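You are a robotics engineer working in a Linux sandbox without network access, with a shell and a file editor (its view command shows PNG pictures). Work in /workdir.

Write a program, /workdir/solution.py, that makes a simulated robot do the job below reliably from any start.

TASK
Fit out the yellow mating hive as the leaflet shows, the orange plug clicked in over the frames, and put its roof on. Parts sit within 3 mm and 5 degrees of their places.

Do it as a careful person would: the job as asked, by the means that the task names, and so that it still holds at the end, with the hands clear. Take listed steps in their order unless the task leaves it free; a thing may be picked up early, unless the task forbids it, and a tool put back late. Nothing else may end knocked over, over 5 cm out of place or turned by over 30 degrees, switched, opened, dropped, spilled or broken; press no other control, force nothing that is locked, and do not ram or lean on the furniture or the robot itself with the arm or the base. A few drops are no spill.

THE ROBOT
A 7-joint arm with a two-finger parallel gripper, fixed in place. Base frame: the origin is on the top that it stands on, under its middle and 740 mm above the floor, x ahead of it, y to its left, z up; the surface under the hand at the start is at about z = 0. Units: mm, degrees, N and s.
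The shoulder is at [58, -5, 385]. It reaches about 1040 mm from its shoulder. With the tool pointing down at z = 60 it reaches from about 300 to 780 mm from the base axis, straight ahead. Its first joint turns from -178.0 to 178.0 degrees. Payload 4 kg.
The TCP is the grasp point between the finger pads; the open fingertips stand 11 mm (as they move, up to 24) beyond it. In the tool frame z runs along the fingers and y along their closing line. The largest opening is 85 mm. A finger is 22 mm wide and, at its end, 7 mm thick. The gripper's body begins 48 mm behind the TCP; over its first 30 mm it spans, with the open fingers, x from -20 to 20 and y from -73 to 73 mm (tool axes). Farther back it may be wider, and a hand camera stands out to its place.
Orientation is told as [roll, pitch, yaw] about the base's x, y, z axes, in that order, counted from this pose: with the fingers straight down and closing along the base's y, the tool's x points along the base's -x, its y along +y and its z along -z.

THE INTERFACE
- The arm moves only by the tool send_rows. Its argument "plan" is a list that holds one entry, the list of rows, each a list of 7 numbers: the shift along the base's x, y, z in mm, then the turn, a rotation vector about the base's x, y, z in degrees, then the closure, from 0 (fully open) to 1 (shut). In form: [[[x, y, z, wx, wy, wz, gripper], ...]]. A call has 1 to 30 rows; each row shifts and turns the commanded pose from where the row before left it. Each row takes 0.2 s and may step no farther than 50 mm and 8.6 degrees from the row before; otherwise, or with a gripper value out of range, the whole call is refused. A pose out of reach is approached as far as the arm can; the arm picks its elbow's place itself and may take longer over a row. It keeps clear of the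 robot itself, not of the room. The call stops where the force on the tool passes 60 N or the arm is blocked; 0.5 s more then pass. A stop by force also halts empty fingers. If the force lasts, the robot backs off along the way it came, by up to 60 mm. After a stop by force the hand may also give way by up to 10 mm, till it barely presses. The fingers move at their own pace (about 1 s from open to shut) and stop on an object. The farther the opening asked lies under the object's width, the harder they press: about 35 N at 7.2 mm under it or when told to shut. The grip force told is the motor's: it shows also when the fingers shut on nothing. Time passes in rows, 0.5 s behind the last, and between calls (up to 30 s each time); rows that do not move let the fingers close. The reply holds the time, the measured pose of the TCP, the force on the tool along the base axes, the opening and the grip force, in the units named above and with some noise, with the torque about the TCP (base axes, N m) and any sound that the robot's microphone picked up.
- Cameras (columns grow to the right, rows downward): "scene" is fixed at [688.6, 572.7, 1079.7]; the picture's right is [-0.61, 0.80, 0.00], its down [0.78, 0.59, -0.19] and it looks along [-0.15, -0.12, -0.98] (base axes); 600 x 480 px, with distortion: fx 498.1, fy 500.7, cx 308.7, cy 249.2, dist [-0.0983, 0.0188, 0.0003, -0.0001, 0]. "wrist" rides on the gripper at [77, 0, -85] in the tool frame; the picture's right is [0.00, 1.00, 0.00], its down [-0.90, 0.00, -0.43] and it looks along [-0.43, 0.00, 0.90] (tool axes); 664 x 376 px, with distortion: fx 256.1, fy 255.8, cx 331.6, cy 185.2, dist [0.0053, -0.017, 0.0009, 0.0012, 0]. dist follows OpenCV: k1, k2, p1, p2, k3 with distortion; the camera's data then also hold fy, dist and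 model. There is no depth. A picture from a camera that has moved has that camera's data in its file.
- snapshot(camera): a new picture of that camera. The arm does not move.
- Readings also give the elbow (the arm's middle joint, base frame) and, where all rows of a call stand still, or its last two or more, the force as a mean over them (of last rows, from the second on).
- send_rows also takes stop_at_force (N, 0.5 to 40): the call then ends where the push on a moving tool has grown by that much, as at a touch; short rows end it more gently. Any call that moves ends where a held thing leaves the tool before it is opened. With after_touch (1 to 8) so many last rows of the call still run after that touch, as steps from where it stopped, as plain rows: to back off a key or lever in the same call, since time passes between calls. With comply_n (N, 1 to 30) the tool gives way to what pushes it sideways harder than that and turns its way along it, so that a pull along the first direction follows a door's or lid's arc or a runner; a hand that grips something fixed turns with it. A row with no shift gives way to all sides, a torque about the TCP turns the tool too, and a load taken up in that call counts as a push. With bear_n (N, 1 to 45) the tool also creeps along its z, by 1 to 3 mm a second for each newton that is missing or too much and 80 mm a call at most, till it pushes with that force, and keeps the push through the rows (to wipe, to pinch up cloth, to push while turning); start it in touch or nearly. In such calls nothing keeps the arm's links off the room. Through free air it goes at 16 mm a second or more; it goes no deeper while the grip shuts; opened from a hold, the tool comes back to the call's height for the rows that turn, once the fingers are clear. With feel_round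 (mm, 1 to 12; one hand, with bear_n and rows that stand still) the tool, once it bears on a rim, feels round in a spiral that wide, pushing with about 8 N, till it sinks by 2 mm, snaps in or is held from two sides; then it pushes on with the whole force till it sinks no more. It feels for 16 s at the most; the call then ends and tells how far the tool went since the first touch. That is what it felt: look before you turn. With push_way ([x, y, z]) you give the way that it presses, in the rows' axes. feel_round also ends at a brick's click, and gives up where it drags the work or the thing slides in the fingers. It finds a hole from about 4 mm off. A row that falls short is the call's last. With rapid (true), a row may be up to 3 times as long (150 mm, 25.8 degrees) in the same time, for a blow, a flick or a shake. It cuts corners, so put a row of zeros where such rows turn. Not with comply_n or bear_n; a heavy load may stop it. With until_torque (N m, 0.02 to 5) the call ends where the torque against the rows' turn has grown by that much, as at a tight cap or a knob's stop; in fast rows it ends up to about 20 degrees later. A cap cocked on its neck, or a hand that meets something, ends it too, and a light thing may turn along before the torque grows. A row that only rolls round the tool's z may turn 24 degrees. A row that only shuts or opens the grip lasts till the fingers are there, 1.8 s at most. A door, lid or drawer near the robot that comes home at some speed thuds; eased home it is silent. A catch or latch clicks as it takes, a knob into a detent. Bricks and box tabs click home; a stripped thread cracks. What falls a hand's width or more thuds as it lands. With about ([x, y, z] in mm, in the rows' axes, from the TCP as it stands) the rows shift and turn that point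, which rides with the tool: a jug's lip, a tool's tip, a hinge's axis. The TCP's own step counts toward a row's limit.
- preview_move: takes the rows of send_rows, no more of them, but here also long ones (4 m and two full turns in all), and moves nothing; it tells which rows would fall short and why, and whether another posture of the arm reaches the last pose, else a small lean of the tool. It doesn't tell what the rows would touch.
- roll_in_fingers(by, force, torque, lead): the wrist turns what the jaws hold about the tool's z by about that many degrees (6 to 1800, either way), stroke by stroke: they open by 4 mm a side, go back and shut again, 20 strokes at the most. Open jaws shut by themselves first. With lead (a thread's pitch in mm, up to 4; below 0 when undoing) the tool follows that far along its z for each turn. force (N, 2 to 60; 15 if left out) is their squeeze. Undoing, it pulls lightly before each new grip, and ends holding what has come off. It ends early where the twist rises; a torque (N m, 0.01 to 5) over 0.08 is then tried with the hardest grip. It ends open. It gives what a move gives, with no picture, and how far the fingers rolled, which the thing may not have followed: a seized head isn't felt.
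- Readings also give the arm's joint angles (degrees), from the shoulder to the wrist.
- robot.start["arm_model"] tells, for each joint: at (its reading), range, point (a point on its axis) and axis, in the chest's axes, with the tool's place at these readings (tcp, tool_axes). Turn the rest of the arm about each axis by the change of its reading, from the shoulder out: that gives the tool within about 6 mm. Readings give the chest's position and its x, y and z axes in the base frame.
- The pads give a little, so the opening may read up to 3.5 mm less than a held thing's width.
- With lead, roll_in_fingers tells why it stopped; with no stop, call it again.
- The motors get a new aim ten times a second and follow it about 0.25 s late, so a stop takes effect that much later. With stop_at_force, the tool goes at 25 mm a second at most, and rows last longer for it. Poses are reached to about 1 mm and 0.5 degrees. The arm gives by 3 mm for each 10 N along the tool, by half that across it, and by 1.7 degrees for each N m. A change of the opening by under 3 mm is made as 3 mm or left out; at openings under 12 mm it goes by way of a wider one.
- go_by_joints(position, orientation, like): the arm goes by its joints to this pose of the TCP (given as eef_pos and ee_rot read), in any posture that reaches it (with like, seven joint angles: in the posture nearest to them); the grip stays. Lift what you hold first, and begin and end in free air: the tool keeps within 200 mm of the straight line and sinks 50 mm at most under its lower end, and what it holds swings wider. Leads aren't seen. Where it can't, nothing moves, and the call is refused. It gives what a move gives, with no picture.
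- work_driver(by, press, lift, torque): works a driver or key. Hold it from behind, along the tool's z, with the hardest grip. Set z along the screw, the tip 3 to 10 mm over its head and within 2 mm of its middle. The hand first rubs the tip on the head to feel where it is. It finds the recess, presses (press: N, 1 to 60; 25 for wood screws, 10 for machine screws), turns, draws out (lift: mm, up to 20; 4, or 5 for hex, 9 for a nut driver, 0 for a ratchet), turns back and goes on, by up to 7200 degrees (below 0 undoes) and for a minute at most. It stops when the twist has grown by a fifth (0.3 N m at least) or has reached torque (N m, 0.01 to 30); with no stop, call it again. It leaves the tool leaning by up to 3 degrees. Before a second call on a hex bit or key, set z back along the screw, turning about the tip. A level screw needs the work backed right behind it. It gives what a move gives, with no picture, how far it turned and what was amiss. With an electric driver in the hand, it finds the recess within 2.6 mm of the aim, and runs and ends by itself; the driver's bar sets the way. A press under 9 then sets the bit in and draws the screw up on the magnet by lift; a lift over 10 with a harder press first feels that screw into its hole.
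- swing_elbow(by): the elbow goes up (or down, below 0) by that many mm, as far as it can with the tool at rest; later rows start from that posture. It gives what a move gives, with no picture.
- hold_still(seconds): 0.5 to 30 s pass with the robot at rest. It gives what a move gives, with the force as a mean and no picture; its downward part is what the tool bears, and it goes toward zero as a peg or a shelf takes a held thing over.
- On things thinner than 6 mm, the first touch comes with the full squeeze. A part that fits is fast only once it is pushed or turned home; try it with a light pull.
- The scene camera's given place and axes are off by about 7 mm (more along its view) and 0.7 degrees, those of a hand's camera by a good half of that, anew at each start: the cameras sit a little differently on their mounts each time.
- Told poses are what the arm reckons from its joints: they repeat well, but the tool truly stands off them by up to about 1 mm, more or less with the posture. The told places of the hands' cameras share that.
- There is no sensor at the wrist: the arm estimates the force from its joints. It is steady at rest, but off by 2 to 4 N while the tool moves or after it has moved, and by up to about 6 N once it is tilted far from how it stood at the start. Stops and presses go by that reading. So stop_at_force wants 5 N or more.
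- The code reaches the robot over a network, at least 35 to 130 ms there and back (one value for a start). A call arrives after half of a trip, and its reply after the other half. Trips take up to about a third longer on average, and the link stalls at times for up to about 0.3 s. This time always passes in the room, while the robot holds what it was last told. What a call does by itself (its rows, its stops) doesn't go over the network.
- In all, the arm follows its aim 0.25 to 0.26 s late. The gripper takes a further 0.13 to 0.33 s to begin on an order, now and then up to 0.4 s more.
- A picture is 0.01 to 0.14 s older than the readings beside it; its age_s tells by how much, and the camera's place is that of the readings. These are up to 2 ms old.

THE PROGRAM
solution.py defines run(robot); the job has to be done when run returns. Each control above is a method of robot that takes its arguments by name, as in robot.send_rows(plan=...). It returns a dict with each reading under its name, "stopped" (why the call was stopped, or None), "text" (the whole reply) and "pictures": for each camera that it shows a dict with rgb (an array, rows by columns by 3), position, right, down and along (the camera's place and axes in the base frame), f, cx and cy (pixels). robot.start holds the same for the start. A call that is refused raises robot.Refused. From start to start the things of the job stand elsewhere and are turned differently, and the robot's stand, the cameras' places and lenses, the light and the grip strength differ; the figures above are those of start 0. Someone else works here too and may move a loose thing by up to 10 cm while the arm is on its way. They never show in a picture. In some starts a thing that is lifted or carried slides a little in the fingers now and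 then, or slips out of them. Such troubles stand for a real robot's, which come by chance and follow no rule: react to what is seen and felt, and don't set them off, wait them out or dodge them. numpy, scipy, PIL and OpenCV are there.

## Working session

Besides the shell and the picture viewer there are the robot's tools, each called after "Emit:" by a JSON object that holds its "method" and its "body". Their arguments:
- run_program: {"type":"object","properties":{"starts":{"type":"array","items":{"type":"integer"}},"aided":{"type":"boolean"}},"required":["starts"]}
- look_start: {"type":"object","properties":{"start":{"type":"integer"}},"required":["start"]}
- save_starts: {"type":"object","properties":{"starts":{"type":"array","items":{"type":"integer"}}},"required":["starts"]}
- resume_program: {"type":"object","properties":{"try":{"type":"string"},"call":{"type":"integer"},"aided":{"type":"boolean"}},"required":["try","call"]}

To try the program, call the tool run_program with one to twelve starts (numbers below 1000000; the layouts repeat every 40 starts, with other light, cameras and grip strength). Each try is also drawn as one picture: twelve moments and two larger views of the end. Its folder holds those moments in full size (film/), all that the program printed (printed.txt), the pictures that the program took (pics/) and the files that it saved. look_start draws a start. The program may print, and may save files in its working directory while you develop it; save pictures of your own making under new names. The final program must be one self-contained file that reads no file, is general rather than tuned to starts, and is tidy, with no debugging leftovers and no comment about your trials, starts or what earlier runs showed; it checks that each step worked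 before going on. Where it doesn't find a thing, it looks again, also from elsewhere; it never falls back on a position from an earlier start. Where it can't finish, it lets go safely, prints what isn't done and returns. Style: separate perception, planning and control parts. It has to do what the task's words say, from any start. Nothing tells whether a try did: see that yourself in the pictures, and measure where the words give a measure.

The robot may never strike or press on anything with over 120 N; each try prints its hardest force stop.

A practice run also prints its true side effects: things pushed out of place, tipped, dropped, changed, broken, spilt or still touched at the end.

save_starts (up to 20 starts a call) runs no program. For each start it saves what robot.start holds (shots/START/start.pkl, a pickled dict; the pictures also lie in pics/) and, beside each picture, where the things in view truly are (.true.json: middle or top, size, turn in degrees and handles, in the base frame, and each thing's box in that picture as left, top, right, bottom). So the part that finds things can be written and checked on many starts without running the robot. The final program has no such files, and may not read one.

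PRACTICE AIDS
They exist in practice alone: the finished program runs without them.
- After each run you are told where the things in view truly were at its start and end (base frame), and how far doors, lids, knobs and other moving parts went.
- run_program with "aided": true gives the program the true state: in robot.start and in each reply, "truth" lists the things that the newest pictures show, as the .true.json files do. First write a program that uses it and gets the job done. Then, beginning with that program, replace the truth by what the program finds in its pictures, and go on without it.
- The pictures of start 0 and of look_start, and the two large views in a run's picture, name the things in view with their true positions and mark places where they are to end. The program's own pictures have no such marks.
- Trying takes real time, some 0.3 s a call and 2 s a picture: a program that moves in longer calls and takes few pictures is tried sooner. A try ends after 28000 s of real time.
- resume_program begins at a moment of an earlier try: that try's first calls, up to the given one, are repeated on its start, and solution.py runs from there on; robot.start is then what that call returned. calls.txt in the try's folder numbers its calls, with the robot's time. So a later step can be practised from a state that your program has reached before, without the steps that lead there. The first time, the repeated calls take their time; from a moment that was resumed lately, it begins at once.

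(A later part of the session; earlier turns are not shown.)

```bash
cd /workdir/dev; head -c 29500 p7_job.py
```

```text
# =============================================================================
# The job: looking, taking, placing, and the steps of the leaflet
# =============================================================================

HANG, ROOF_SEAT = 107.8, 101.5  # heights in the hive of the frames' tops and of the roof's lower edge

# A part, the thing that takes it, its seat there, and the places relative to that thing at which it may be let go.
# The first look at the two is taken from one of the `peeks`: steps to the side, along the closing line and along
# the base's y. `sight` tells whether the wrist camera, at a point in the part's frame, sees the part go in.
# `leeway` is how far off the part may seem: most seats hold their parts more closely than a picture can tell.
Fitting = collections.namedtuple("Fitting", "thing base seat places peeks sight leeway",
                                 defaults=[[(0, 0)], lambda camera: True, 4.0])


def fittings_of(kit):
    """The leaflet's steps."""
    def either_way(thing, seat, entry, low, *more):
        return Fitting(thing, kit.hive, seat, [Place(seat @ twin, entry, low) for twin in thing.twins], *more)

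    # The gate is let go with its foot against the wall, a little way into its guides, and slides home.
    slots = [Place(shift(GATE_X, -74.2, GUIDE_TOP - depth) @ turn(x=np.degrees(0.8 / depth)),
                   RIM + 11 - GUIDE_TOP + depth, depth + 7, 12 / depth) for depth in (22, 17, 13, 10, 7)]
    hole = shift(HOLE_X, 0, 6)
    return [
        Fitting(kit.gate, kit.hive, shift(GATE_X, -74.5, FLOOR) @ turn(x=1.2), slots,
                [(0, -8)], lambda camera: camera[1] < -8),
        either_way(kit.feeder, shift(FEEDER_X, 0, FLOOR), 116, 85),
        either_way(kit.excluder, shift(EXCLUDER_X, 0, HANG), 114, 21),
        *[either_way(frame, shift(x, 0, HANG), 105, 21) for frame, x in zip(kit.frames, FRAME_X[::-1])],
        either_way(kit.board, shift(z=HANG), 25, 11, [(-50, 0), (50, 0)], lambda camera: camera[2] > 75, 3.2),
        Fitting(kit.plug, kit.board, hole, [Place(hole @ turn(z=yaw), 34, 23) for yaw in range(0, 360, 30)],
                [(-45, 0), (45, 0)], lambda camera: camera[2] > 60),
        either_way(kit.roof, shift(z=ROOF_SEAT), 45, 36, [(-130, 0), (130, 0)], lambda camera: camera[2] > 110, 2.5)]


def nearest_seat(fitting):
    """Of the ways in which a part can sit in its seat, the one that is nearest to how it is turned."""
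    seats = [fitting.seat @ twin for twin in fitting.thing.twins]
    return min(seats, key=lambda seat: apart(fitting.base.pose @ seat, fitting.thing.pose)[1])


class Worker:
    def __init__(self, robot):
        self.kit = Kit()
        self.control = Control(robot, self.kit.hand)
        self.planner = Planner(self.control.arm, self.kit)
        self.held, self.plan = None, None
        self.goal = None  # the tool pose that the hand is making for
        self.home = np.eye(4)  # where the hive belongs, in its own frame

    # ---- getting about

    def router(self):
        load = self.held and (self.held.shape, self.held.local)
        return Router(self.control.arm, self.kit.obstacles(self.kit.hand), min(self.control.opening, 85), load)

    def follow(self, route):
        for leg in route[1]:
            if apart(self.control.pose, leg[-1])[0] > 1 or len(leg) > 1:
                self.control.move(leg)

    def travel(self, end, onward=()):
        """Go through free air to a pose, in a posture from which the arm can follow the poses onward."""
        self.travel_to_any([(end, onward)])

    def travel_to_any(self, goals):
        """Go to one of the first (pose, poses onward), if possible without a change of posture; its number."""
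        control, router = self.control, self.router()
        for number, (end, onward) in enumerate(goals[:12]):
            route = router.route(control.posture[None], control.pose, end, onward)
            if route:
                self.follow(route)
                return number
        route = router.route(control.posture[None], control.pose, router.hub(control.pose))
        if route:
            self.follow(route)
        else:
            control.feel([router.aloft(control.pose, 300)], 15)
        if router.aloft(control.pose, 250)[2, 3] < control.pose[2, 3] + 1:
            for number, (end, onward) in enumerate(goals[:20]):
                for stations, route in router.swings(control.posture, (router.hub(end), control.pose), end, onward):
                    if all(map(control.swing, stations)):
                        self.follow(route)
                        return number
        raise Trouble("there is no free way")

    # ---- looking

    def visit(self, target, distance, earlier=()):
        """Take a picture of a point with the wrist camera, from elsewhere than the earlier ones."""
        poses = self.planner.vantages(target, distance, self.control.pose, [view.tool for view in earlier])
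        self.travel_to_any([(pose, ()) for pose in poses])
        return self.control.look("wrist")

    def calibrate(self, scene):
        """Calibrate both cameras on the hive, which the scene camera has found; whether that has worked."""
        kit, views, sightings = self.kit, [scene], [self.kit.hive.pose]
        for distance in (300, 240, 240):
            views.append(self.visit(kit.hive.centre, distance, views[1:]))
            found = kit.sight_hive(views[-1])
            if found.share < 0.6:
                return False
            sightings.append(found.pose)
            kit.hive.pose = upright(found.pose)
        kit.hive.pose = sightings[0]
        if kit.calibrate(views, sightings):
            for view in views[1:]:
                kit.learn(view)
            kit.update(scene)
            kit.update(self.control.look("scene"))
        return kit.hive.sure

    def survey(self):
        """Find the things and calibrate the cameras; the arm moves out of the way where that fails."""
        kit, control = self.kit, self.control
        for side in (-25, 50, -25, -25, None):
            scene = control.look("scene")
            kit.update(scene)
            if kit.hive.known and self.calibrate(scene):
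                break
            if side is None:
                raise Hopeless("the hive is not to be seen")
            for camera in control.cameras.values():
                camera.reset()
            hub = self.router().hub(control.pose)
            control.feel(through([control.pose, hub, turned_about(hub, control.arm.shoulder, z=side)]))
        for thing in kit.loose():
            if not thing.known and thing is not kit.rest:
                self.hunt(thing)
        kit.mark_bench()

    def review(self, view, target):
        """Bring a thing up to date, and what stands near it, but for the parts that have been fitted."""
        kit, centre = self.kit, target.centre
        for thing in kit.things:
            near = thing.known and thing.shape.distance(carry(inverse(thing.pose), [centre]))[0] < 90
            if near and (thing is target or not thing.rides(kit.hive)) and kit.track(view, thing) is False:
                thing.doubt()
        kit.learn(view)

    def inspect(self, thing):
        """Find a thing on the table in a close picture, or lose it."""
        views = []
        while len(views) < 2 and not thing.sure and thing.levelled(thing.pose) is not None:
            views.append(self.visit(thing.centre, 170 + thing.shape.radius, views))
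            like = thing.levelled(thing.pose) if thing is self.kit.hive else None
            found = self.kit.find(views[-1], thing, (thing.centre[:2], 130), like)
            if found.share > 0.55 and (thing not in self.kit.parts or self.kit.plausible(thing, found.pose)):
                thing.pose, thing.sure = found.pose, True
                self.review(views[-1], thing)
        if not thing.sure:
            thing.lose()

    def examine(self, site, thing):
        """Look at a place from several sides, till a lost part is found there."""
        kit, views = self.kit, []
        while len(views) < 5 and not thing.known:
            views.append(self.visit(np.r_[site, 50], 290, views))
            for other in kit.standing():
                kit.track(views[-1], other)
            kit.learn(views[-1], but=(YELLOW, LINER))
            if len(views) >= 3:
                kit.recover(views, site)
        for view, other in itertools.product(views, kit.standing()):
            if not other.sure:
                kit.track(view, other)

    def hunt(self, thing):
        """Look for a lost thing: round its last place, where the scene camera shows its colours, then all over."""
        kit = self.kit
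        middle = (kit.hive.pose if kit.hive.known else kit.hive.last)[:3, 3] * (1, 1, 0)
        if thing in kit.parts and thing.last is not None:
            sites = []
            for pose in thing.hints[::-1]:
                site = carry(pose, thing.shape.centre)[:2]
                if not thing.known and all(np.linalg.norm(site - other) > 150 for other in sites):
                    sites.append(site)
                    self.examine(site, thing)
            if not thing.known:
                self.control.feel([self.router().hub(self.control.pose)])
                pose = kit.quest([self.control.look("scene")], thing, middle[:2], 600).best([])[0]
                if kit.inland(pose[:2, 3]) > -150:
                    self.examine(carry(pose, thing.shape.centre)[:2], thing)
        for back, aside in ((None, None), (250, 200), (250, -200), (0, 250), (-150, 0), (0, -250)):
            if thing.known:
                return
            if back is None:
                kit.spot(self.control.look("scene"), thing)
            else:
                site = middle - back * unit(middle) + aside * np.cross(UP, unit(middle))
                kit.spot(self.visit(site, 430), thing, (site[:2], 380))
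            if thing.known:
                self.inspect(thing)

    def locate(self, thing):
        """Make sure of where a part is, and of what is round it."""
        kit = self.kit
        kit.update(self.control.look("scene"))
        for other in dict.fromkeys([thing.carrier or thing, kit.hive] + kit.things):
            needed = other in (thing.carrier or thing, kit.hive)
            if needed and other.known and not other.sure:
                self.inspect(other)
            if not other.known and other.carrier is None and (needed or other.last is not None):
                self.hunt(other)
                other.last = other.last if needed else None
        if not thing.known or not kit.hive.known:
            raise Trouble(f"the {(thing if kit.hive.known else kit.hive).name} is not to be seen")

    def seated(self, fitting):
        thing, base = fitting.thing, fitting.base
        if thing is self.kit.plug and thing.carrier is base and self.control.clicked:
            return True
        return thing.known and thing.sure and base.known \
            and np.less(thing.offset(thing.pose, base.pose @ fitting.seat), (fitting.leeway, 4.8)).all()

    def verify(self, *fittings):
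        """Measure parts that should be in their seats, looking from elsewhere where they do not seem to be."""
        kit, views = self.kit, []
        target = np.mean([carry(each.base.pose @ each.seat, each.thing.shape.centre) for each in fittings], 0)
        for fitting in fittings:
            fitting.thing.sure = False
        for number in range(3):
            open_ones = [fitting for fitting in fittings if not self.seated(fitting)]
            if not open_ones:
                return
            views.append(self.visit(target, 230, views) if number or len(fittings) > 1 else self.control.look("wrist"))
            if kit.track(views[-1], kit.hive) is not False:
                for fitting in open_ones:
                    kit.track(views[-1], fitting.thing)
        for fitting in fittings:
            if not fitting.thing.sure:
                fitting.thing.doubt()

    # ---- taking and placing

    def pinch(self, thing, plan):
        """Close the fingers on a thing; False if it, or what is round it, is no longer where the plan has it."""
        kit, control, way = self.kit, self.control, plan.taking.way
        tool = self.goal = plan.start @ plan.grip.before
        control.set_opening(plan.taking.opening)
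        self.travel(raised(tool, HOVER, way), [tool, raised(tool, HOVER, way)] + plan.onward)
        before = [(other, other.pose) for other in kit.things if other.known]
        self.review(control.look("wrist"), thing)
        if thing.known and not thing.sure:
            thing.doubt()
        if not thing.sure or not all(other.known and within(other.pose, pose, 8, 6) for other, pose in before):
            return False
        tool = thing.pose @ plan.grip.before
        control.settle(raised(tool, 35, way))
        if not control.feel([tool], 5, stop_at_force=8):
            control.settle(tool)
        if within(control.pose, tool, 3, 3):
            control.set_opening(0)
            if -min(4.5, 0.8 * plan.grip.width) < control.opening - plan.grip.width < 2.5:
                return True
            control.set_opening(plan.taking.opening)
        control.move([raised(control.pose, HOVER, way)], 15)
        thing.doubt()
        raise Trouble(f"the {thing.name} could not be gripped")

    def lift(self, thing, plan):
        self.held, self.plan = thing, plan._replace(start=thing.pose)
        thing.carrier, thing.local = self.kit.hand, inverse(plan.grip.tool)
        self.control.move([raised(self.control.aim, HOVER, plan.taking.way)], 10)
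        self.goal = plan.place.pose @ plan.grip.tool

    def shunt(self, fitting):
        """Slide the hive by its rim, well within what counts as its place, so that a part can be fitted."""
        control, hive = self.control, self.kit.hive
        plan = self.planner.shunt(fitting, hive.pose @ self.home)
        if plan is None:
            raise Hopeless(f"the {fitting.thing.name} cannot be brought to its place")
        if not self.pinch(hive, plan):
            return
        home = hive.pose @ self.home
        with contextlib.suppress(Dropped):
            for _ in range(3):
                grip = inverse(hive.pose) @ control.pose
                lag = shift(*(control.aim - control.pose)[:2, 3])
                stop = control.feel([lag @ plan.place.pose @ grip], 4, stop_at_force=30)
                hive.pose = control.pose @ inverse(grip)
                if not self.kit.track(control.look("wrist"), hive) or stop or within(hive.pose, plan.place.pose, 3, 3):
                    break
        control.set_opening(plan.leaving.opening + 8)
        control.aim = control.pose
        control.move([raised(control.pose, HOVER)], 10)
        hive.sure = False
        self.inspect(hive)
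        self.home = inverse(hive.pose if hive.known else hive.last) @ home

    def gauge(self, base=None):
        """Measure the held part and the thing that takes it in one picture; what `track` says of that thing."""
        view = self.control.look("wrist")
        if not self.kit.gauge(view, self.held) and self.control.opening < max(self.plan.grip.width - 5, 1):
            raise Dropped(f"the {self.held.name} is no longer in the fingers")
        self.kit.learn(view)
        if base is None:
            return None
        seen = self.kit.track(view, self.kit.hive)
        return seen if base is self.kit.hive else self.kit.track(view, base)

    def let_go(self, opening, carrier, way=UP):
        control = self.control
        control.set_opening(opening)
        self.held.ride(carrier)
        self.held.sure, self.held = False, None
        control.move([raised(control.pose, HOVER, way)], 10)

    def lay_down(self, pose, opening, way=UP):
        """Set the held thing down in a pose."""
        control, thing = self.control, self.held
        self.travel(raised(pose, 30, way) @ inverse(thing.local), [pose @ inverse(thing.local)])
        self.gauge()
        tool = pose @ inverse(thing.local)
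        control.settle(raised(tool, 30, way))
        if not control.feel([raised(tool, 6, way)], 4, stop_at_force=8):
            control.feel([raised(tool, -1.5)], 1.5, stop_at_force=6)
        self.let_go(opening, None, way)
        if within(thing.pose, pose, 5, 5):
            thing.pose = pose
        if thing.levelled(thing.pose) is None:
            thing.doubt()

    def holding(self, fitting, height=0.0, aside=(0, 0, 0)):
        """The tool pose that has the held part over its place."""
        return shift(*aside) @ raised(fitting.base.pose @ self.plan.place.local, height) @ inverse(self.held.local)

    def approach(self, fitting):
        """Bring the held part near its place, to where one picture shows both."""
        kit, control, base, place = self.kit, self.control, fitting.base, self.plan.place
        tool, router = functools.partial(self.holding, fitting), self.router()
        asides = [a * unit(tool()[:3, 1] * (1, 1, 0)) + b * base.pose[:3, 1] for a, b in fitting.peeks]
        asides.sort(key=lambda aside: -min(control.arm.slack(tool(place.entry, aside)),
                                           4 * router.free([tool(place.entry, aside)])))
        asides, checked = asides + [(0, 0, 0)], False
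        for _ in range(5):
            aim = tool()
            if not within(control.pose, tool(place.entry, asides[0]), 15, 8):
                goals = [(tool(place.entry, aside), [tool(place.low), aim]) for aside in asides]
                asides.insert(0, asides.pop(self.travel_to_any(goals)))
            control.settle(tool(place.entry, asides[0]))
            seen = self.gauge(base)
            if not (seen or seen is None and checked):
                control.move([router.aloft(control.pose, 230)])
                kit.update(control.look("scene"))
                kit.track(self.visit(kit.hive.centre, 330), kit.hive)
                checked = kit.hive.sure
            elif within(tool(), aim, 4, 2.5):
                return control.settle(tool(place.entry, asides[0]))
        raise Trouble(f"the {base.name} is not to be seen under the {self.held.name}")

    def insert(self, fitting):
        """Lower the held part into its place, measuring both on the way, and let it go."""
        kit, control, thing, base, place = self.kit, self.control, self.held, fitting.base, self.plan.place
        tool, bearing = functools.partial(self.holding, fitting), base.pose[:3, 1] * 1.5 * (thing is kit.gate)
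        self.approach(fitting)
        for _ in range(4):
            if not control.feel([tool(place.low)], 5, stop_at_force=8):
                self.gauge(base)
                control.settle(tool(place.low))
                if not control.feel([tool(place.low - 4, bearing), tool(min(place.low - 4, 25), bearing)], 3,
                                    stop_at_force=7):
                    control.feel([tool(-1.5, bearing)], 1.5, stop_at_force=7)
                self.gauge(base)
                missing = (control.pose - tool())[:3, 3]
                if np.hypot(*missing[:2]) < 2.5 and missing[2] < 3.5 and apart(control.pose, tool())[1] < 4:
                    self.let_go(self.plan.leaving.opening, base)
                    thing.hints.append(thing.pose)
                    thing.local = thing.seat = nearest_seat(fitting)
                    return
            control.move([raised(control.pose, 12)])
            self.gauge(base)
            control.settle(tool(max((control.pose - tool())[2, 3], place.low)))
        raise Trouble(f"the {thing.name} does not go in")

    def put_back(self):
        """Set the held thing down where it was taken, or else on whatever is under it."""
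        control, plan = self.control, self.plan
        control.feel([self.router().aloft(control.pose, 137)], 5, stop_at_force=15)
        try:
            self.lay_down(plan.start, plan.taking.opening, plan.taking.way)
        except Dropped:
            raise
        except Trouble:
            control.feel([raised(control.pose, -self.held.centre[2])], stop_at_force=6)
            control.set_opening(plan.taking.opening)

    def regain(self, trouble):
        """Get the hand empty and clear after a trouble."""
        if not isinstance(trouble, Dropped):
            self.planner.failures += [self.goal] * (self.goal is not None)
            if self.held is not None:
                with contextlib.suppress(Dropped):
                    self.put_back()
        if self.held is not None:
            self.held.doubt()
            self.held = None
        self.control.feel([self.router().aloft(self.control.pose, 150)])

    def persist(self, move, *arguments):
        """Make a move again and again while it returns False or meets with trouble."""
        trouble = Trouble("the parts do not stay in their places")
        for _ in range(20):
            try:
                self.goal = None
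                if move(*arguments) is not False:
                    return
            except Hopeless:
                raise
            except Trouble as error:
                trouble = error
                self.regain(error)
        raise trouble

    # ---- the steps

    def bring(self, fitting, plan):
        """Carry out a plan that takes a part to its seat or to the table."""
        if self.pinch(fitting.thing, plan):
            fitting.thing.hints = [fitting.thing.pose, fitting.base.pose @ fitting.seat]
            self.lift(fitting.thing, plan)
            if plan.place.local is None:
                self.lay_down(plan.place.pose, plan.leaving.opening)
            else:
                self.insert(fitting)
                self.verify(fitting)

    def rake(self, thing, stroke):
        """Draw a thing along with the shut fingertips, between two tool poses."""
        control, (start, end) = self.control, stroke
        self.goal = start
        control.set_opening(0)
        self.travel(raised(start, HOVER), [start, end])
        control.settle(raised(start, 12))
        control.feel([raised(start, -10)], 1.5, stop_at_force=5)
        control.feel([shift(*(end - start)[:3, 3]) @ control.pose], 5, bear_n=3)
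        control.move([raised(control.pose, HOVER)], 10)
        control.set_opening(60)
        thing.lose()

    def free(self, fitting):
        """Get a part out into the open."""
        thing, ready = fitting.thing, self.planner.ready_rests(fitting)
        if plan := self.planner.clear_away(thing, ready):
            self.bring(fitting, plan)
            thing.astray = not (thing.known and any(thing.pose[2, :3] @ rest[2, :3] > 0.99 for rest in ready))
        elif stroke := self.planner.rake(thing, self.control.pose):
            self.rake(thing, stroke)
        else:
            raise Hopeless(f"the {thing.name} cannot be got at")

    def advance(self, fitting, later):
        """One move towards getting a part into its seat; parts that have fallen over the hive come away first."""
        thing, planner = fitting.thing, self.planner
        self.locate(thing)
        if self.seated(fitting):
            return thing.ride(fitting.base, nearest_seat(fitting))
        thing.square_up()
        strays = [other for other in later if self.kit.over_hive(other.thing) and not self.seated(other)]
        if strays:
            return self.free(max(strays, key=lambda other: other.thing.centre[2]))
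        plan, over_hive = planner.choose(fitting, thing.handles), self.kit.over_hive(thing)
        if plan is None and (over_hive or thing.astray):
            plan = planner.choose(fitting, thing.handles + thing.spares)
        if plan:
            return self.bring(fitting, plan)
        if over_hive or thing.astray and planner.ready_rests(fitting):
            return self.free(fitting)
        return self.shunt(fitting)

    def complete(self, fittings):
        """Whether these parts all sit in their seats; if not, a move is made towards that."""
        missing = [fitting for fitting in fittings if not self.seated(fitting)]
        if missing:
            self.advance(missing[0], missing[1:])
        return not missing

    def press_plug(self):
        """Press on the plug's head with the shut fingertips."""
        plug, control = self.kit.plug, self.control
        control.set_opening(0)
        pokes = self.planner.pokes(carry(plug.pose, (0, 0, 16)), control.pose, self.kit.obstacles())
        self.travel_to_any([(raised(tool, 40), [raised(tool, -5)]) for tool in pokes])
        tool = self.goal = raised(control.aim, -40)
        control.settle(raised(tool, 10))
        control.feel([raised(tool, -4)], 1.5, stop_at_force=6)
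        control.press(52)
        control.move([raised(tool, 70)])
        control.set_opening(60)

    def fit_plug(self, fittings):
        self.control.clicked = False
        for _ in range(4):
            self.persist(self.complete, fittings)
            if not self.control.clicked:
                self.persist(self.press_plug)
            self.persist(self.verify, *fittings[-2:])
            if self.control.clicked:
                return
        raise Trouble("the plug does not click in")

    def recheck(self, fittings):
        """Before the hive is covered, put right what has been disturbed in it."""
        self.persist(self.verify, *fittings[1:])
        self.persist(self.complete, fittings)

    def withdraw(self):
        self.control.feel([self.router().aloft(self.control.pose, 260)])

    def steps(self):
        """The steps of the job, as (name, function)."""
        kit, fittings = self.kit, fittings_of(self.kit)
        steps = [("survey", functools.partial(self.persist, self.survey))]
        for count, fitting in enumerate(fittings):
            if fitting.thing is kit.board:
                steps.append(("check of the inside", functools.partial(self.recheck, fittings[:count])))
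            step = self.fit_plug if fitting.thing is kit.plug else functools.partial(self.persist, self.complete)
            steps.append((fitting.thing.name, functools.partial(step, fittings[:count + 1])))
        return steps


def run(robot):
    worker = Worker(robot)
    steps = worker.steps()
    for number, (_, step) in enumerate(steps):
        try:
            step()
        except (Trouble, robot.Refused) as trouble:
            print(f"Stopped: {trouble}. Not done: {', '.join(name for name, _ in steps[number:])}.")
            break
    worker.withdraw()
```

```bash
cd /workdir/dev; cat phys.py trace.py gen.py rec.py recall.sh recsum.py show.py par.sh
```

```text
# a small rigid-body drop model of my own shapes, to make fallen poses for testing the planner
from core import *
from scipy.ndimage import map_coordinates
import os,pickle,hashlib
CELL=1.5; _sdf={}; _mass={}
def sdf(shape):
    if id(shape) not in _sdf:
        f='/tmp/sdf_'+hashlib.md5(np.c_[shape.low,shape.high].tobytes()).hexdigest()+'.npy'; lo=shape.low.min(0)-6; n=np.ceil((shape.high.max(0)+6-lo)/CELL).astype(int)+1
        if os.path.exists(f): D=np.load(f)
        else:
            from scipy.ndimage import distance_transform_edt as edt
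            g=np.stack(np.meshgrid(*[lo[i]+CELL*np.arange(n[i]) for i in range(3)],indexing='ij'),-1).reshape(-1,3)
            D=np.concatenate([shape.distance(g[i:i+20000]) for i in range(0,len(g),20000)]).reshape(n).astype(np.float32)
            D=np.minimum(D,np.where(D<=0,-(edt(D<=0)-1)*CELL,99)).astype(np.float32); np.save(f,D)
        _sdf[id(shape)]=lo,D
    return _sdf[id(shape)]
def mass(shape):
    if id(shape) not in _mass:
        p=np.random.default_rng(0).uniform(shape.low.min(0),shape.high.max(0),(60000,3)); p=p[shape.distance(p)<0]; c=p.mean(0); p=p-c
        I=np.eye(3)*(p**2).sum(1).mean()-p.T@p/len(p); pts=shape.skin(4 if shape.radius<100 else 5)
        if shape is PLUG: pts=shape.skin(1.5)
        _mass[id(shape)]=c,np.linalg.inv(I),pts-c
    return _mass[id(shape)]
E6=np.vstack([np.zeros(3),np.eye(3)*.4,-np.eye(3)*.4])
def drop(shape,pose,bodies,v=(0,0,0),w=(0,0,0),mu=.6,e=.15,T=2.5,dt=.002):
    c,Ii,pts=mass(shape); x=carry(pose,c); R=pose[:3,:3].copy(); v=np.array(v,float); w=np.array(w,float); calm=0
    B=[(carry(P,s.centre),s.radius,P,*sdf(s)) for s,P in bodies if s.radius<300 and np.linalg.norm(carry(P,s.centre)-x)<s.radius+450]
    for step in range(int(T/dt)):
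        v[2]-=9810*dt; r=pts@R.T; p=x+r; m=.5+1.3*dt*(np.linalg.norm(v)+np.linalg.norm(w)*shape.radius)
        k=np.flatnonzero(p[:,2]<m); ds=[p[k,2]]; ns=[np.tile(UP,(len(k),1))]; rs=[r[k]]
        for cc,rad,P,lo,D in B:
            if np.linalg.norm(cc-x)>rad+shape.radius+20: continue
            g=((p-P[:3,3])@P[:3,:3]-lo)/CELL; k=np.flatnonzero(((g>1)&(g<np.array(D.shape)-2)).all(1))
            if not len(k): continue
            i=(g[k]+.5).astype(int); k=k[D[i[:,0],i[:,1],i[:,2]]<m+1]
            if not len(k): continue
            d=map_coordinates(D,(g[k][None]+E6[:,None]).reshape(-1,3).T,order=1).reshape(7,-1); ok=d[0]<m
            ds.append(d[0][ok]); ns.append(unit((d[1:4]-d[4:7]).T[ok])@P[:3,:3].T); rs.append(r[k][ok])
        d,n,r=np.concatenate(ds),np.vstack(ns),np.vstack(rs)
        if len(d):
            vn=((v+np.cross(w,r))*n).sum(1); o=np.argsort(d+vn*dt); d,n,r,vn=d[o],n[o],r[o],vn[o]
            _,k=np.unique(np.c_[(r@R)//(shape.radius/3),np.round(n*1.2)]@np.array([1,13,169,2200,11000,55000.]),True); k=np.sort(k)[:24]; d,n,r,vn=d[k],n[k],r[k],vn[k]
            t1=unit(np.cross(n,(.3,.5,.81))); t2=np.cross(n,t1); ax=np.stack([n,t1,t2],1); J=np.concatenate([ax,np.cross(r[:,None],ax)],2).reshape(-1,6)
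            Mi=np.eye(6); Mi[3:,3:]=R@Ii@R.T; A=J@Mi@J.T; b=(J@np.r_[v,w]).reshape(-1,3)
            b[:,0]+=np.where(d>0,d/dt,np.maximum(.15*(d+.1)/dt,-40)*(d<-.1)); b[:,0]+=e*vn*((d+vn*dt<0)&(vn<-150)&(d<1.5)); b=b.ravel()
            s=1/np.linalg.eigvalsh(Mi@J.T@J+(Mi@J.T@J).T).max()*1.6; s=1/np.abs(np.linalg.eigvals(Mi@J.T@J)).max(); lam=np.zeros(len(b)); y=lam
            for it in range(40):
                z=(y-s*(A@y+b)).reshape(-1,3); z[:,0]=np.maximum(z[:,0],0); z[:,1:]*=np.minimum(1,mu*z[:,0]/(np.hypot(z[:,1],z[:,2])+1e-9))[:,None]
                z=z.ravel(); y=z+it/(it+3)*(z-lam); lam=z
            dv=Mi@J.T@lam; v=v+dv[:3]; w=(w+dv[3:])*(.99 if shape is PLUG else .999)
        x=x+v*dt; R=Rotation.from_rotvec(w*dt).as_matrix()@R
        calm=calm+1 if np.linalg.norm(v)+np.linalg.norm(w)*shape.radius<9 else 0
        if calm>50: break
    P=shift(*x); P[:3,:3]=R
    return P@shift(*-c),step*dt
if __name__=='__main__':
    import time; np.set_printoptions(precision=2,suppress=True); rng=np.random.default_rng(0)
    for name,s,P in [('frame',FRAME,shift(300,0,230)),('ex',EXCLUDER,shift(0,0,230)),('ex90',EXCLUDER,shift(0,0,230)@turn(z=88)),('gate',GATE,shift(0,0,140)),('gate',GATE,shift(300,0,140)),('feeder',FEEDER,shift(120,0,140)),('board',BOARD,shift(60,30,140)),('roof',ROOF,shift(100,60,150)),('plug',PLUG,shift(300,0,150))]:
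        for _ in range(2):
            t=time.time(); Q,tt=drop(s,P@turn(*rng.normal(0,2,3)),[(HIVE,np.eye(4))],rng.normal(0,40,3),rng.normal(0,.5,3)); print(name,carry(Q,s.centre),Q[2,:3],f'{tt:.2f}s cpu {time.time()-t:.1f}',flush=True)
# record the carries of the dry run: trace.py layouts...   (DIR=traces)
from dry import *
import os
def snap(k): 
    allt=k.things+[k.hand]; return dict(things=[(t.local,None if t.carrier is None else allt.index(t.carrier),t.seat,t.sure) for t in k.things],bench=k.bench)
def unsnap(k,s):
    allt=k.things+[k.hand]; k.bench=s['bench']
    for t,(l,c,seat,sure) in zip(k.things,s['things']): t.local,t.carrier,t.seat,t.sure,t.last,t.astray,t.hints=l,None if c is None else allt[c],seat,sure,None,False,[]
if __name__=='__main__':
    C=[]; _lift=Worker.lift; _rows=Fake.send_rows
    def lift(s,t,p):
        C.append(dict(i=s.kit.things.index(t),state=snap(s.kit),plan=p,q=s.control.posture,poses=[],home=s.home)); _lift(s,t,p)
    def rows(s,plan,**k):
        T=s.T
        if s.W.held is not None:
            for r in plan[0]: T=nudged(T,np.array(r[:6])); C[-1]['poses'].append(T@s.W.held.local)
        return _rows(s,plan,**k)
    Worker.lift,Fake.send_rows=lift,rows
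    for i in map(int,sys.argv[1:]):
        C.clear(); go(*make(i,int(os.environ.get('SEED',0))),i); pickle.dump(C,open(f"{os.environ.get('DIR','traces')}/{i}.pkl",'wb'))
# fallen poses from the recorded carries: gen.py layouts...  (DIR, N)
from trace import *
from phys import drop
D=os.environ.get('DIR','traces'); N=int(os.environ.get('N',2))
def edge(k,i):
    yaw=45*round(heading(k.rack.pose[:2,0])/45); n=carry(turn(z=yaw),(0,-1,0)); n*=np.sign(n@k.rack.centre)
    return n,(k.bench[:,0]@n[:2]).max()+30
def kind(k,t,P,off):
    c=carry(P,t.shape.centre); h=carry(inverse(k.hive.pose),c); r=carry(inverse(k.rack.pose),c)
    if off: return 'OFF'
    if t.levelled(P) is not None: return 'table'
    if abs(h[0])<121 and abs(h[1])<74: return 'deep' if carry(P,t.shape.skin(8))[:,2].max()<70 else 'hive'
    if -90<r[0]<160 and abs(r[1])<60: return 'rack'
    return 'lean'
if __name__=='__main__':
  for i in map(int,sys.argv[1:]):
    w,R=make(i); k=w.kit; rng=np.random.default_rng(i); out=[]
    for j,c in enumerate(pickle.load(open(f'{D}/{i}.pkl','rb'))):
        unsnap(k,c['state']); t=k.things[c['i']]; P=c['poses']; n,far=edge(k,i); H=np.array([p[2,3] for p in P])
        if t is k.hive: continue
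        last=next(m for m in range(len(P)) if np.linalg.norm((P[m]-P[-1])[:2,3])<3 and m>5 and np.all(np.diff(H[m:])<.5))
        for m in rng.integers(2,min(last+4,len(P)),N*(2 if t is k.excluder else 1)):
            cc=shift(*t.shape.centre); d=difference(P[m]@cc,P[m-1]@cc)/.2
            Q,_=drop(t.shape,nudged(P[m]@cc,np.r_[0,0,0,rng.normal(0,2,3)])@inverse(cc),k.bodies(t),d[:3]+rng.normal(0,25,3),np.radians(d[3:])+rng.normal(0,.7,3))
            out.append(dict(lay=i,j=j,i=c['i'],state=c['state'],home=c['home'],at=P[m],pose=Q,kind=kind(k,t,Q,carry(Q,t.shape.centre)@n>far),name=t.name))
    pickle.dump(out,open(f'{D}/c{i}.pkl','wb')); print(i,len(out),flush=True)
# planner-level recovery of fallen parts: rec.py half [names]  or rec.py lay.n ...
from trace import *
import collections
D=os.environ.get('DIR','traces')
Worker.locate=lambda s,t:None
def bring(s,f,p):
    t=f.thing; s.log.append(('seat' if p.place.local is not None else 'lay%d'%np.argmax(t.attitudes[:,2,:3]@p.place.pose[2,:3]))+f'({p.grip.width},{p.cost:.0f})')
    t.carrier,t.seat,t.sure=None,None,True; t.pose=p.place.pose if p.place.local is None else f.base.pose@f.seat
def shunt(s,f):
    p=s.planner.shunt(f,s.kit.hive.pose@s.home); s.log.append('shunt')
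    if p is None: raise Hopeless('no shunt')
    home=s.kit.hive.pose@s.home; s.kit.hive.pose=p.place.pose; s.home=inverse(p.place.pose)@home
def rake(s,t,stroke):
    from phys import drop
    s.log.append('rake'); Q,_=drop(t.shape,shift(*(stroke[1]-stroke[0])[:3,3]+2*UP)@t.pose,s.kit.bodies(t)); L=t.levelled(Q); t.pose=Q if L is None else L
Worker.bring,Worker.shunt,Worker.rake=bring,shunt,rake
W={}
def carrying(self, thing, grip, pick, way, place, bodies):
    router = Router(self.arm, bodies, grip.width); put, hover = place.pose @ grip.tool, raised(pick, HOVER, way)
    return (0.5,[put]) if len(self.stroke(pick, hover, router)) and len(self.stroke(put, raised(put, place.entry), router)) else (np.inf,[])
Planner.carrying=carrying
def setup(c):
    if c['lay'] not in W: W[c['lay']]=make(c['lay'])[0]
    w=W[c['lay']]; k=w.kit; unsnap(k,c['state']); w.home=c['home']; t=k.things[c['i']]; L=t.levelled(c['pose']); t.carrier=t.seat=None; t.pose=c['pose'] if L is None else L; t.sure=t.astray=True; w.log=[]
    return w,t,next(f for f in fittings_of(k) if f.thing is t)
def solve(c):
    w,t,f=setup(c); t0=time.time(); res='LOOP'
    try:
        for _ in range(7):
            if w.seated(f): res='ok'; break
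            w.advance(f,[])
    except Hopeless as e: res='FAIL'
    h=carry(inverse(w.kit.hive.pose),carry(c['pose'],t.shape.centre))
    print(f"{c['lay']}.{c['n']} {c['name']} {c['kind']} {res} {' '.join(w.log)} | h{h.round().astype(int).tolist()} up{c['pose'][2,:3].round(1).tolist()} r{np.hypot(*c['pose'][:2,3]):.0f} {time.time()-t0:.0f}s",flush=True)
def cases(lays=range(40)): return [dict(c,n=n) for i in lays if os.path.exists(f'{D}/c{i}.pkl') for n,c in enumerate(pickle.load(open(f'{D}/c{i}.pkl','rb')))]
def case(s): return cases([int(s.split('.')[0])])[int(s.split('.')[1])]
if __name__=='__main__':
    if '.' in sys.argv[1]: C=[case(s) for s in sys.argv[1:]]
    else: C=[c for c in cases() if c['kind']!='OFF' and (len(sys.argv)<3 or c['name'].split()[0] in sys.argv[2:])][int(sys.argv[1])::int(os.environ.get('STEP',2))]
    for c in C: solve(c)
#!/bin/bash
export OMP_NUM_THREADS=1; python rec.py 0 $@ > /tmp/r0.txt 2>&1 & python rec.py 1 $@ > /tmp/r1.txt 2>&1; wait; cat /tmp/r0.txt /tmp/r1.txt | sort -n > /tmp/rec.txt
import sys,collections,glob
L=[l.strip() for f in (sys.argv[1:] or ['/tmp/r0.txt','/tmp/r1.txt']) for l in open(f) if ' | ' in l]
T=collections.defaultdict(lambda:[0,0,0,0])
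for l in L:
    a=l.split(' | ')[0].split(); name=a[1]; kind=next(x for x in a if x in('table','hive','deep','rack','lean')); t=T[name,kind]; t[0]+=1; t[1]+='ok' not in a; t[2]+=len(a)-a.index(kind)-2; t[3]+='rake' in a
for n in dict.fromkeys(k[0] for k in T): print(n,'  '.join(f'{k[1]} {t[1]}/{t[0]} (mv {t[2]/t[0]:.1f} rk {t[3]})' for k,t in sorted(T.items()) if k[0]==n))
print('fails',sum(t[1] for t in T.values()),'of',len(L))
from rec import *
COL={YELLOW:(40,200,230),PINE:(140,190,220),LINER:(90,140,180),BROWN:(50,80,130),COMB:(30,150,200),WHITE:(250,250,250),RED:(40,40,220),BLUE:(200,100,40),ORANGE:(20,120,250),WAX:(100,200,240),PLY:(150,205,230),TIN:(200,200,200),GREEN:(50,100,40),HOLE:(10,10,10),PAPER:(235,235,235),MESH:(200,200,210),ROBOT:(70,70,70)}
def render(bodies,target,az,el,half=170,n=260,mark=None):
    d=-carry(turn(z=az)@turn(y=-el),(1,0,0)); eye=target-900*d; r=unit(np.cross(d,UP)); u=np.cross(d,r); g=np.linspace(-half,half,n); x,y=np.meshgrid(g,g)
    rays=unit(900*d+x.reshape(-1,1)*r+y.reshape(-1,1)*u); depth=np.full(len(rays),np.inf); im=np.full((len(rays),3),110.)
    for s,P in bodies:
        if s is WALL or s is POLE: continue
        t=carry(P,s.centre)-eye; k=np.flatnonzero(t@t-(rays@t)**2<s.radius**2)
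        if not len(k): continue
        h,m,f=s.cast(carry(inverse(P),eye),rays[k]@P[:3,:3]); ok=h<depth[k]; k=k[ok]; depth[k]=h[ok]
        c=np.array([COL[i] for i in range(17)],float)[m[ok]]
        if P is mark: c=c*.5+(127,0,127)
        im[k]=c*np.array([.7,.85,1])[f[ok]%3][:,None]
    D=np.minimum(depth,2000).reshape(n,n).astype(np.float32); im=im.reshape(n,n,3); im[np.abs(cv2.Laplacian(D,-1))>8]*=.5
    return np.ascontiguousarray(im.astype(np.uint8))
if __name__=='__main__':
    ims=[]
    for s in sys.argv[1:]:
        c=case(s); w,t,f=setup(c); k=w.kit; P=t.pose; B=k.obstacles(t)+[(t.shape,P)]
        im=render(B,t.centre,heading(t.centre)+200,62,mark=P); cv2.putText(im,s,(3,14),0,.5,(255,255,255),1); ims.append(im)
    while len(ims)%6: ims.append(0*ims[0])
    cv2.imwrite('/workdir/view/a.png',np.vstack([np.hstack(ims[i:i+6]) for i in range(0,len(ims),6)]))
#!/bin/bash
export OMP_NUM_THREADS=1 OPENBLAS_NUM_THREADS=1; (python $1 $(seq 0 2 39) > /tmp/a.txt 2>&1 & python $1 $(seq 1 2 39) > /tmp/b.txt 2>&1; wait); sort -s -n -k1,1 /tmp/a.txt /tmp/b.txt
```

```bash
cd /workdir/dev; cat dry.py; cat mk.py hook.py
```

```text
# dry run of the whole job: ideal arm, perception replaced by the truth.  dry.py start[:seed] ...
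from tv import *
import core, types, traceback
class Refused(Exception): pass
class Fake:
    Refused=Refused
    def __init__(s,r):
        s.start=r; s.K=Kinematics(r['arm_model'],np.array(r['chest position'])); s.q=np.array(r['joint angles'],float); s.T=pose_of_reading(r); s.w=85.; s.block=0; s.ev=[]; s.t=0; s.text=''
    def read(s): 
        t,s.text=s.text,''
        return {'eef_pos':s.T[:3,3].tolist(),'ee_rot':angles_of_pose(s.T).tolist(),'joint angles':s.q.tolist(),'gripper_width':s.w,'force':np.zeros(3),'stopped':None,'text':t}
    def send_rows(s,plan,**k):
        for r in plan[0]:
            assert np.linalg.norm(r[:3])<=50 and np.linalg.norm(r[3:6])<=8.6,r
            s.T=nudged(s.T,np.array(r[:6])); q,ok=s.K.approach(s.q[None],s.T,4); s.q=q[0]; s.t+=.2
            if not ok[0] or s.K.margin(s.q)<-5:
                if not (s.ev and s.ev[-1].startswith('LIMIT')): s.ev.append('LIMIT'+str(s.q.round())+''.join(x.name[:6]+'.' for x in traceback.extract_stack()[-6:-3]))
                for _ in range(30): s.q=s.K.approach(np.clip(s.q,s.K.low+2,s.K.high-2)[None],s.T,2)[0][0]
            s.w=max(85*(1-r[6]),s.block)
        s.t+=.7; return s.read()
    def go_by_joints(s,position,orientation,like):
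        like=np.array(like); p=s.W.router().plain(s.q,like)
        s.ev.append(('swing' if p else 'REFUSED')+('*' if s.W.held else ''))
        if not p: raise Refused('no')
        s.q=like; s.T=pose_of_reading(dict(eef_pos=position,ee_rot=orientation)); s.t+=6; return s.read()
def track(s,v,t):
    t.sure|=v.tool is not None; return True
Kit.track=track; Kit.gauge=lambda s,v,t:True; Kit.learn=Kit.update=lambda *a,**k:None
Kit.find=lambda s,v,t,*a:Fit(1,100,t.pose); Kit.plausible=lambda *a:True
Control.look=lambda s,n:types.SimpleNamespace(tool=s.pose.copy() if n=='wrist' else None)
def survey(s):
    vs=[]
    for d in (300,240,240): vs.append(s.visit(s.kit.hive.centre,d,vs))
    s.kit.hive.sure=True; s.kit.mark_bench()
Worker.survey=survey
def press(s,most): s.clicked=True
Control.press=press
_pinch,_regain,_shunt,_lay,_let,_free=Worker.pinch,Worker.regain,Worker.shunt,Worker.lay_down,Worker.let_go,Worker.free
def pinch(s,t,p):
    R=s.control.robot; so=s.control.set_opening
    def o(x): R.block=p.grip.width if x==0 else 0; so(x)
    s.control.set_opening=o
    try: return _pinch(s,t,p)
    finally: del s.control.set_opening
def let(s,*a): s.control.robot.block=0; return _let(s,*a)
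def regain(s,e):
    s.control.robot.ev.append(f'TROUBLE({e})'); _regain(s,e); s.control.robot.block=0
    if sum(x.startswith('TROUBLE') for x in s.control.robot.ev)>3: raise Hopeless('gave up')
def shunt(s,f): s.control.robot.ev.append('shunt'); r=_shunt(s,f); s.control.robot.block=0; return r
def lay(s,*a): s.control.robot.ev.append('stage'); return _lay(s,*a)
Worker.pinch,Worker.regain,Worker.shunt,Worker.lay_down,Worker.let_go=pinch,regain,shunt,lay,let
def make(i,seed=0):
    k,K,r=true_kit(i); R=Fake(r); w=Worker(R); R.W=w; rng=np.random.default_rng([seed,i])
    for a,b in zip(w.kit.things[:9],k.things[:9]):
        if b.known: a.pose=b.pose
    if seed:
        w.kit.mark_bench()
        for t in (w.kit.hive,w.kit.feeder,w.kit.board,w.kit.roof,w.kit.gate,w.kit.plug,w.kit.rack):
            if t.known and rng.random()<.35:
                for _ in range(30):
                    P=shift(*carry(turn(z=rng.uniform(0,360)),(rng.uniform(20,100),0,0)))@turned_about(t.pose,t.centre,z=rng.uniform(-15,15))
                    c=carry(P,t.shape.centre)
                    if np.hypot(*c[:2])<max(np.hypot(*t.centre[:2])+10,600) and clearance(carry(P,w.kit.laden(t).skin(8)),w.kit.obstacles(t),20.,False)>15 and w.kit.inland(c)>min(30,w.kit.inland(t.centre)-30): t.pose=P; break
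    return w,R
def go(w,R,tag):
    out=''; t0=time.time()
    for name,step in w.steps():
        t=getattr(w.kit,name.split()[-1],None)
        if isinstance(t,Thing) and not t.known: t.carrier=w.kit.hive; f=[f for f in fittings_of(w.kit) if f.thing is t][0]; t.carrier,t.local,t.sure=f.base,f.seat,True; out+=f' |{name} unknown'; continue
        R.ev=[]; t1=time.time()
        try: step()
        except Trouble as e: out+=f' |{name} FAIL {e} {R.ev}'; break
        ev=[e for e in R.ev if e!='swing']
        if ev or time.time()-t1>20: out+=f' |{name} {" ".join(ev)} {time.time()-t1:.0f}s'
    print(f'{tag} [{time.time()-t0:.0f}s]',out,flush=True)
if __name__=='__main__':
    import os; seed=int(os.environ.get('SEED',0))
    for i in map(int,sys.argv[1:]): go(*make(i,seed),i)
# usage: mk.py [state=path] [only=a,b] [exp=file] [save=0]  -> development build of solution.py
import sys,base64,glob,pickle
a=dict(x.split('=') for x in sys.argv[1:])
core=''.join(open(f).read() for f in sorted(glob.glob('/workdir/dev/p[0-9]_*.py')))
key='        found = max(fits, key=merit)\n'; assert core.count(key)==1
core=core.replace(key,key+'        self.debug = fits, np.array([uncovered(view, part.shape, f.pose, RED) for f in fits]), np.array([merit(f) for f in fits])\n')
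open('/workdir/dev/core.py','w').write(core)
st=base64.b64encode(open(a['state'],'rb').read()).decode() if 'state' in a else ''
if st: print('resume at call',pickle.load(open(a['state'],'rb'))['calls'])
s=core+f"\nSTATE={st!r}\nONLY={a['only'].split(',') if 'only' in a else None}\nSAVE={a.get('save','1')}\n"+open('/workdir/dev/hook.py').read()
if 'exp' in a: s+='\n'+open(a['exp']).read()
compile(s,'s','exec'); open('/workdir/solution.py','w').write(s)


# ---- development hook ----
import time as _time, pickle as _pickle, base64 as _b64, traceback as _tb, zlib as _zlib
np.set_printoptions(precision=1, suppress=True, linewidth=200)
_S = dict(calls=0, w=None, truth=[], shots=0, depth=0, f=None)
def _log(*a, show=False):
    w = _S['w']; s = ' '.join([f"[{_S['calls']:3d} {w.control.reading['time'] if w else 0:4.0f}s]"] + [str(x) for x in a])
    if _S['f'] is None: _S['f'] = open('log.txt', 'w')
    print(s, file=_S['f'], flush=True)
    if show: print(s, flush=True)
class _Robot:
    def __init__(s, r): s.r, s.start, s.Refused = r, r.start, r.Refused
    def __getattr__(s, n):
        f = getattr(s.r, n)
        def g(**k):
            try: out = f(**k)
            except s.Refused as e: _log('   REFUSED', n, e, {a: np.round(b).tolist() for a, b in k.items() if a != 'plan'}, _S['w'].control.posture, _S['w'].control.pose[:3, 3]); raise
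            _S['calls'] += 1
            if out.get('truth'): _S['truth'] = out['truth']
            if n == 'snapshot':
                w = _S['w']; _S['shots'] += 1
                if SAVE: _pickle.dump(dict(cam=k['camera'], pic=out['pictures'][k['camera']], reading={a: b for a, b in w.control.reading.items() if a not in ('pictures',)}, state=_state(w, w.held is None and any(t.last is not None for t in w.kit.things)), truth=out.get('truth')), open(f"v{_S['calls']:03d}.pkl", 'wb'))
            else:
                extra = [l for l in out['text'].splitlines() if not l.startswith('stopped') and any(x in l.lower() for x in ('sound', 'heard', 'short', 'reach', 'click', 'thud', 'slid', 'left the'))]
                if out.get('stopped') or extra: _log('   !', n, {a: b for a, b in k.items() if a != 'plan'}, (out.get('stopped') or '').split(';')[0].replace('the force on the tool changed by as much as was asked','touch'), extra, 'F', out['force'], 'z', out['eef_pos'][2])
                elif n == 'go_by_joints': _log('   swing', np.array(out['joint angles']) - k['like'])
            return out
        return g
def _state(w, pal=True):
    k = w.kit; allt = k.things + [k.hand]
    return dict(pal={n: _zlib.compress(c.palette.astype(np.float16).tobytes(), 1) for n, c in w.control.cameras.items() if pal}, things=[(t.local, None if t.carrier is None else allt.index(t.carrier), t.sure, t.last) for t in allt], bench=k.bench,
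                cams={n: (c.error.copy(), list(c.greys), c.calibrated) for n, c in w.control.cameras.items()}, closure=w.control.closure,
                astray=[t.astray for t in allt], seats=[t.seat for t in allt], hints={i: t.hints for i, t in enumerate(allt)}, held=w.held and allt.index(w.held), model=_S['model'], calls=_S['calls'],
                clicked=w.control.clicked, width=w.plan and w.plan.grip.width, home=w.home)
def _restore(w, s):
    k = w.kit; allt = k.things + [k.hand]
    for t, (l, c, su, la) in zip(k.things, s['things']): t.local, t.carrier, t.sure, t.last = l, None if c is None else allt[c], su, la
    for n, p in s.get('pal', {}).items(): c = w.control.cameras[n]; c.palette[:] = np.frombuffer(_zlib.decompress(p), np.float16).reshape(c.palette.shape)
    for t, x in zip(allt, s.get('astray', ())): t.astray = x
    for t, x in zip(allt, s.get('seats', [t.seat if t.carrier is k.rack else None for t in allt])): t.seat = x
    w.control.clicked = s.get('clicked', False); k.bench = s['bench']; w.control.closure = s['closure']; _S['calls'] = s['calls']
    for n, (e, g, c) in s['cams'].items(): m = w.control.cameras[n]; m.error[:] = e; m.greys = g; m.calibrated = c; m.correct()
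    w.home = s.get('home', w.home); [setattr(allt[i], 'hints', p) for i, p in s['hints'].items()]; w.held = None if s['held'] is None else allt[s['held']]
def _wrap(cls, name, show, quiet=False):
    f = getattr(cls, name)
    def g(self, *a, **k):
        t = _time.process_time(); pre = show(self, a, None, None); _S['depth'] += quiet
        try: r = f(self, *a, **k)
        finally: _S['depth'] -= quiet
        m = show(self, a, r, pre or 0)
        if m and not _S['depth']: _log(f'  {name}', m, f'({_time.process_time() - t:.1f}s)' if _time.process_time() - t > 1.5 else '')
        return r
    setattr(cls, name, g)
def _rel(P, Q): return np.r_[(inverse(Q) @ P)[:3, 3], rotvec(inverse(Q) @ P)]
def _err(t):
    c = [np.array(x['centre']) - t.centre for x in _S['truth'] if x['name'].split()[-1] in t.name.split() and ('rest' in t.name) == ('rest' in x['name'])] if t.known else []
    return f' TRUE{min(c, key=np.linalg.norm)}' if c else ''
def _plan(s, a, r, pre):
    if pre is None: return
    if r is None: return a[0].name + ' None'
    T = r.start @ r.grip.tool; U = r.place.pose @ r.grip.tool
    return f"{a[0].name} cost {r.cost:.1f} w{r.grip.width} gc{r.grip.cost:.1f} tw{r.grip.twist} open {r.taking.opening}/{r.leaving.opening} way {r.taking.way} tilt {np.degrees(np.arccos(-T[2,2])):.0f}->{np.degrees(np.arccos(-U[2,2])):.0f} entry {r.place.entry} {'' if r.onward else 'SWING'}"
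def _gauge(s, a, r, pre):
    if pre is None: return [a[1].pose]
    return f"{a[1].name} {r} pick {s.debug[2].argmax()} sh {s.debug[0][s.debug[2].argmax()].share:.2f} dpart {_rel(a[1].pose, pre[0])} in hive {_rel(a[1].pose, s.hive.pose) if s.hive.known else ''}" + _err(a[1])
def _track(s, a, r, pre):
    if pre is None: _S['fit'] = NO_FIT; return [a[1].pose]
    d = a[1].offset(a[1].pose, pre[0]); t = a[1]
    if a[0].tool is not None or r is False or d[0] > 3: return f"{t.name} {'W' if a[0].tool is not None else 'S'} {r} sh {_S['fit'].share:.2f} n {_S['fit'].count} moved {d[0]:.1f} {d[1]:.1f}" + (f' local {_rel(t.pose, t.carrier.pose)}' if t.carrier else '') + _err(t)
def _refit(s, a, r, pre):
    if pre is not None: _S['fit'] = r
def _find(s, a, r, pre):
    if pre is None: return
    return f"{a[1].name} {'W' if a[0].tool is not None else 'S'} sh {r.share:.2f} n {r.count} " + ('NONE' if r.pose is None else str(carry(r.pose, a[1].shape.centre)))
def _hooks():
    _wrap(Planner, 'stage', lambda s, a, r, pre: _plan(s, [a[0].thing], r, pre), True); _wrap(Planner, 'clear_away', _plan, True); _wrap(Planner, 'rake', lambda s, a, r, pre: pre is not None and str(r and (r[0][:3, 3], r[1][:3, 3])), True); _wrap(Planner, 'plan', _plan); _wrap(Planner, 'shunt', lambda s, a, r, pre: pre is not None and (r and f'{r.cost:.1f} {_rel(r.place.pose, r.start)} at {r.grip.pinch}' or 'None'), True); _wrap(Kit, 'gauge', _gauge, True); _wrap(Kit, 'track', _track, True); _wrap(Kit, 'refit', _refit); _wrap(Kit, 'remeasure', _refit); _wrap(Kit, 'find', _find)
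    def _seek(s, a, r, pre):
        if pre is None: return
        f = r[1]; t = a[1]
        if f.pose is None: return t.name + ' none'
        c = carry(f.pose, t.shape.centre); e = [np.array(x['centre']) - c for x in _S['truth'] if x['name'].split()[-1] in t.name.split() and 'rest' not in x['name']]
        return f"{t.name} sh {f.share:.2f} n {f.count} at {c} up {f.pose[2, :3].round(2).tolist()}" + (f' TRUE{min(e, key=np.linalg.norm)}' if e else '')
    _wrap(Kit, 'seek', _seek, True); _wrap(Kit, 'sight_hive', lambda s, a, r, pre: pre is not None and f'{r.share:.2f}', True)
    doubt = Thing.doubt
    def d(self): _log(' > doubt', self.name); doubt(self)
    Thing.doubt = d
    _wrap(Control, 'feel', lambda s, a, r, pre: pre is not None and not r and apart(s.pose, a[0][-1])[0] > 2.5 and f'off {difference(s.pose, a[0][-1])} slack {s.arm.slack(a[0][-1]):.0f}')
    _wrap(Control, 'set_opening', lambda s, a, r, pre: pre is not None and a[0] == 0 and f"width {s.opening} F {s.reading['force']}")
    _wrap(Kit, 'calibrate', lambda s, a, r, pre: pre is not None and str(r) + ' '.join(str(c.error.round(2).tolist()) for c in {v.camera: 0 for v in a[0]}))
    for n in ('hunt', 'free', 'examine', 'inspect', 'pinch', 'shunt', 'lay_down', 'insert', 'verify'):
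        def wrap(n, f):
            def g(self, *a):
                x = getattr(a[0], 'thing', a[0]); _log(' >', n, getattr(x, 'name', ''), show=n in ('hunt', 'shunt', 'free')); return f(self, *a)
            return g
        setattr(Worker, n, wrap(n, getattr(Worker, n)))
    regain = Worker.regain
    def g(self, trouble):
        _log('TROUBLE', trouble, show=True); regain(self, trouble)
        _pickle.dump(_state(self), open(f"s_{_S['calls']:03d}.pkl", 'wb'))
    Worker.regain = g
_hooks()
_real_run = run
def run(robot):
    st = _pickle.loads(_b64.b64decode(STATE)) if STATE else None
    r = _Robot(robot); r.start = dict(robot.start)
    if st: r.start['arm_model'] = st['model']
    if 'eef_pos' not in r.start: r.start.update(robot.send_rows(plan=[[[0]*6+[st['closure']]]]))
    _S.update(model=r.start['arm_model'], calls=0, w=None, f=None, shots=0, truth=[])
    init, steps = Worker.__init__, Worker.steps
    def __init__(self, rb):
        init(self, rb); _S['w'] = self
        if st: _restore(self, st)
    def wrapped(self):
        def step(name, f):
            def g():
                _pickle.dump(_state(self), open(f"s_{name.replace(' ', '')}.pkl", 'wb')); _log('==', name, f'cpu {_time.process_time():.0f}')
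                return f()
            return name, g
        all_ = [step(n, f) for n, f in steps(self)]; names = [n.replace(' ', '') for n, _ in all_]
        if ONLY and ONLY[-1].endswith('+'): return all_[names.index(ONLY[0][:-1]):]
        return [s for s, n in zip(all_, names) if not ONLY or n in ONLY]
    Worker.__init__, Worker.steps = __init__, wrapped
    try:
        if 'experiment' in globals(): experiment(Worker(r))
        else: _real_run(r)
    except Exception: _log(_tb.format_exc()[-1200:], show=True)
    finally: Worker.__init__, Worker.steps = init, steps
    _pickle.dump(_state(_S['w']), open('s_end.pkl', 'wb')); _log('END', f"cpu {_time.process_time():.0f} shots {_S['shots']}", show=True)
```

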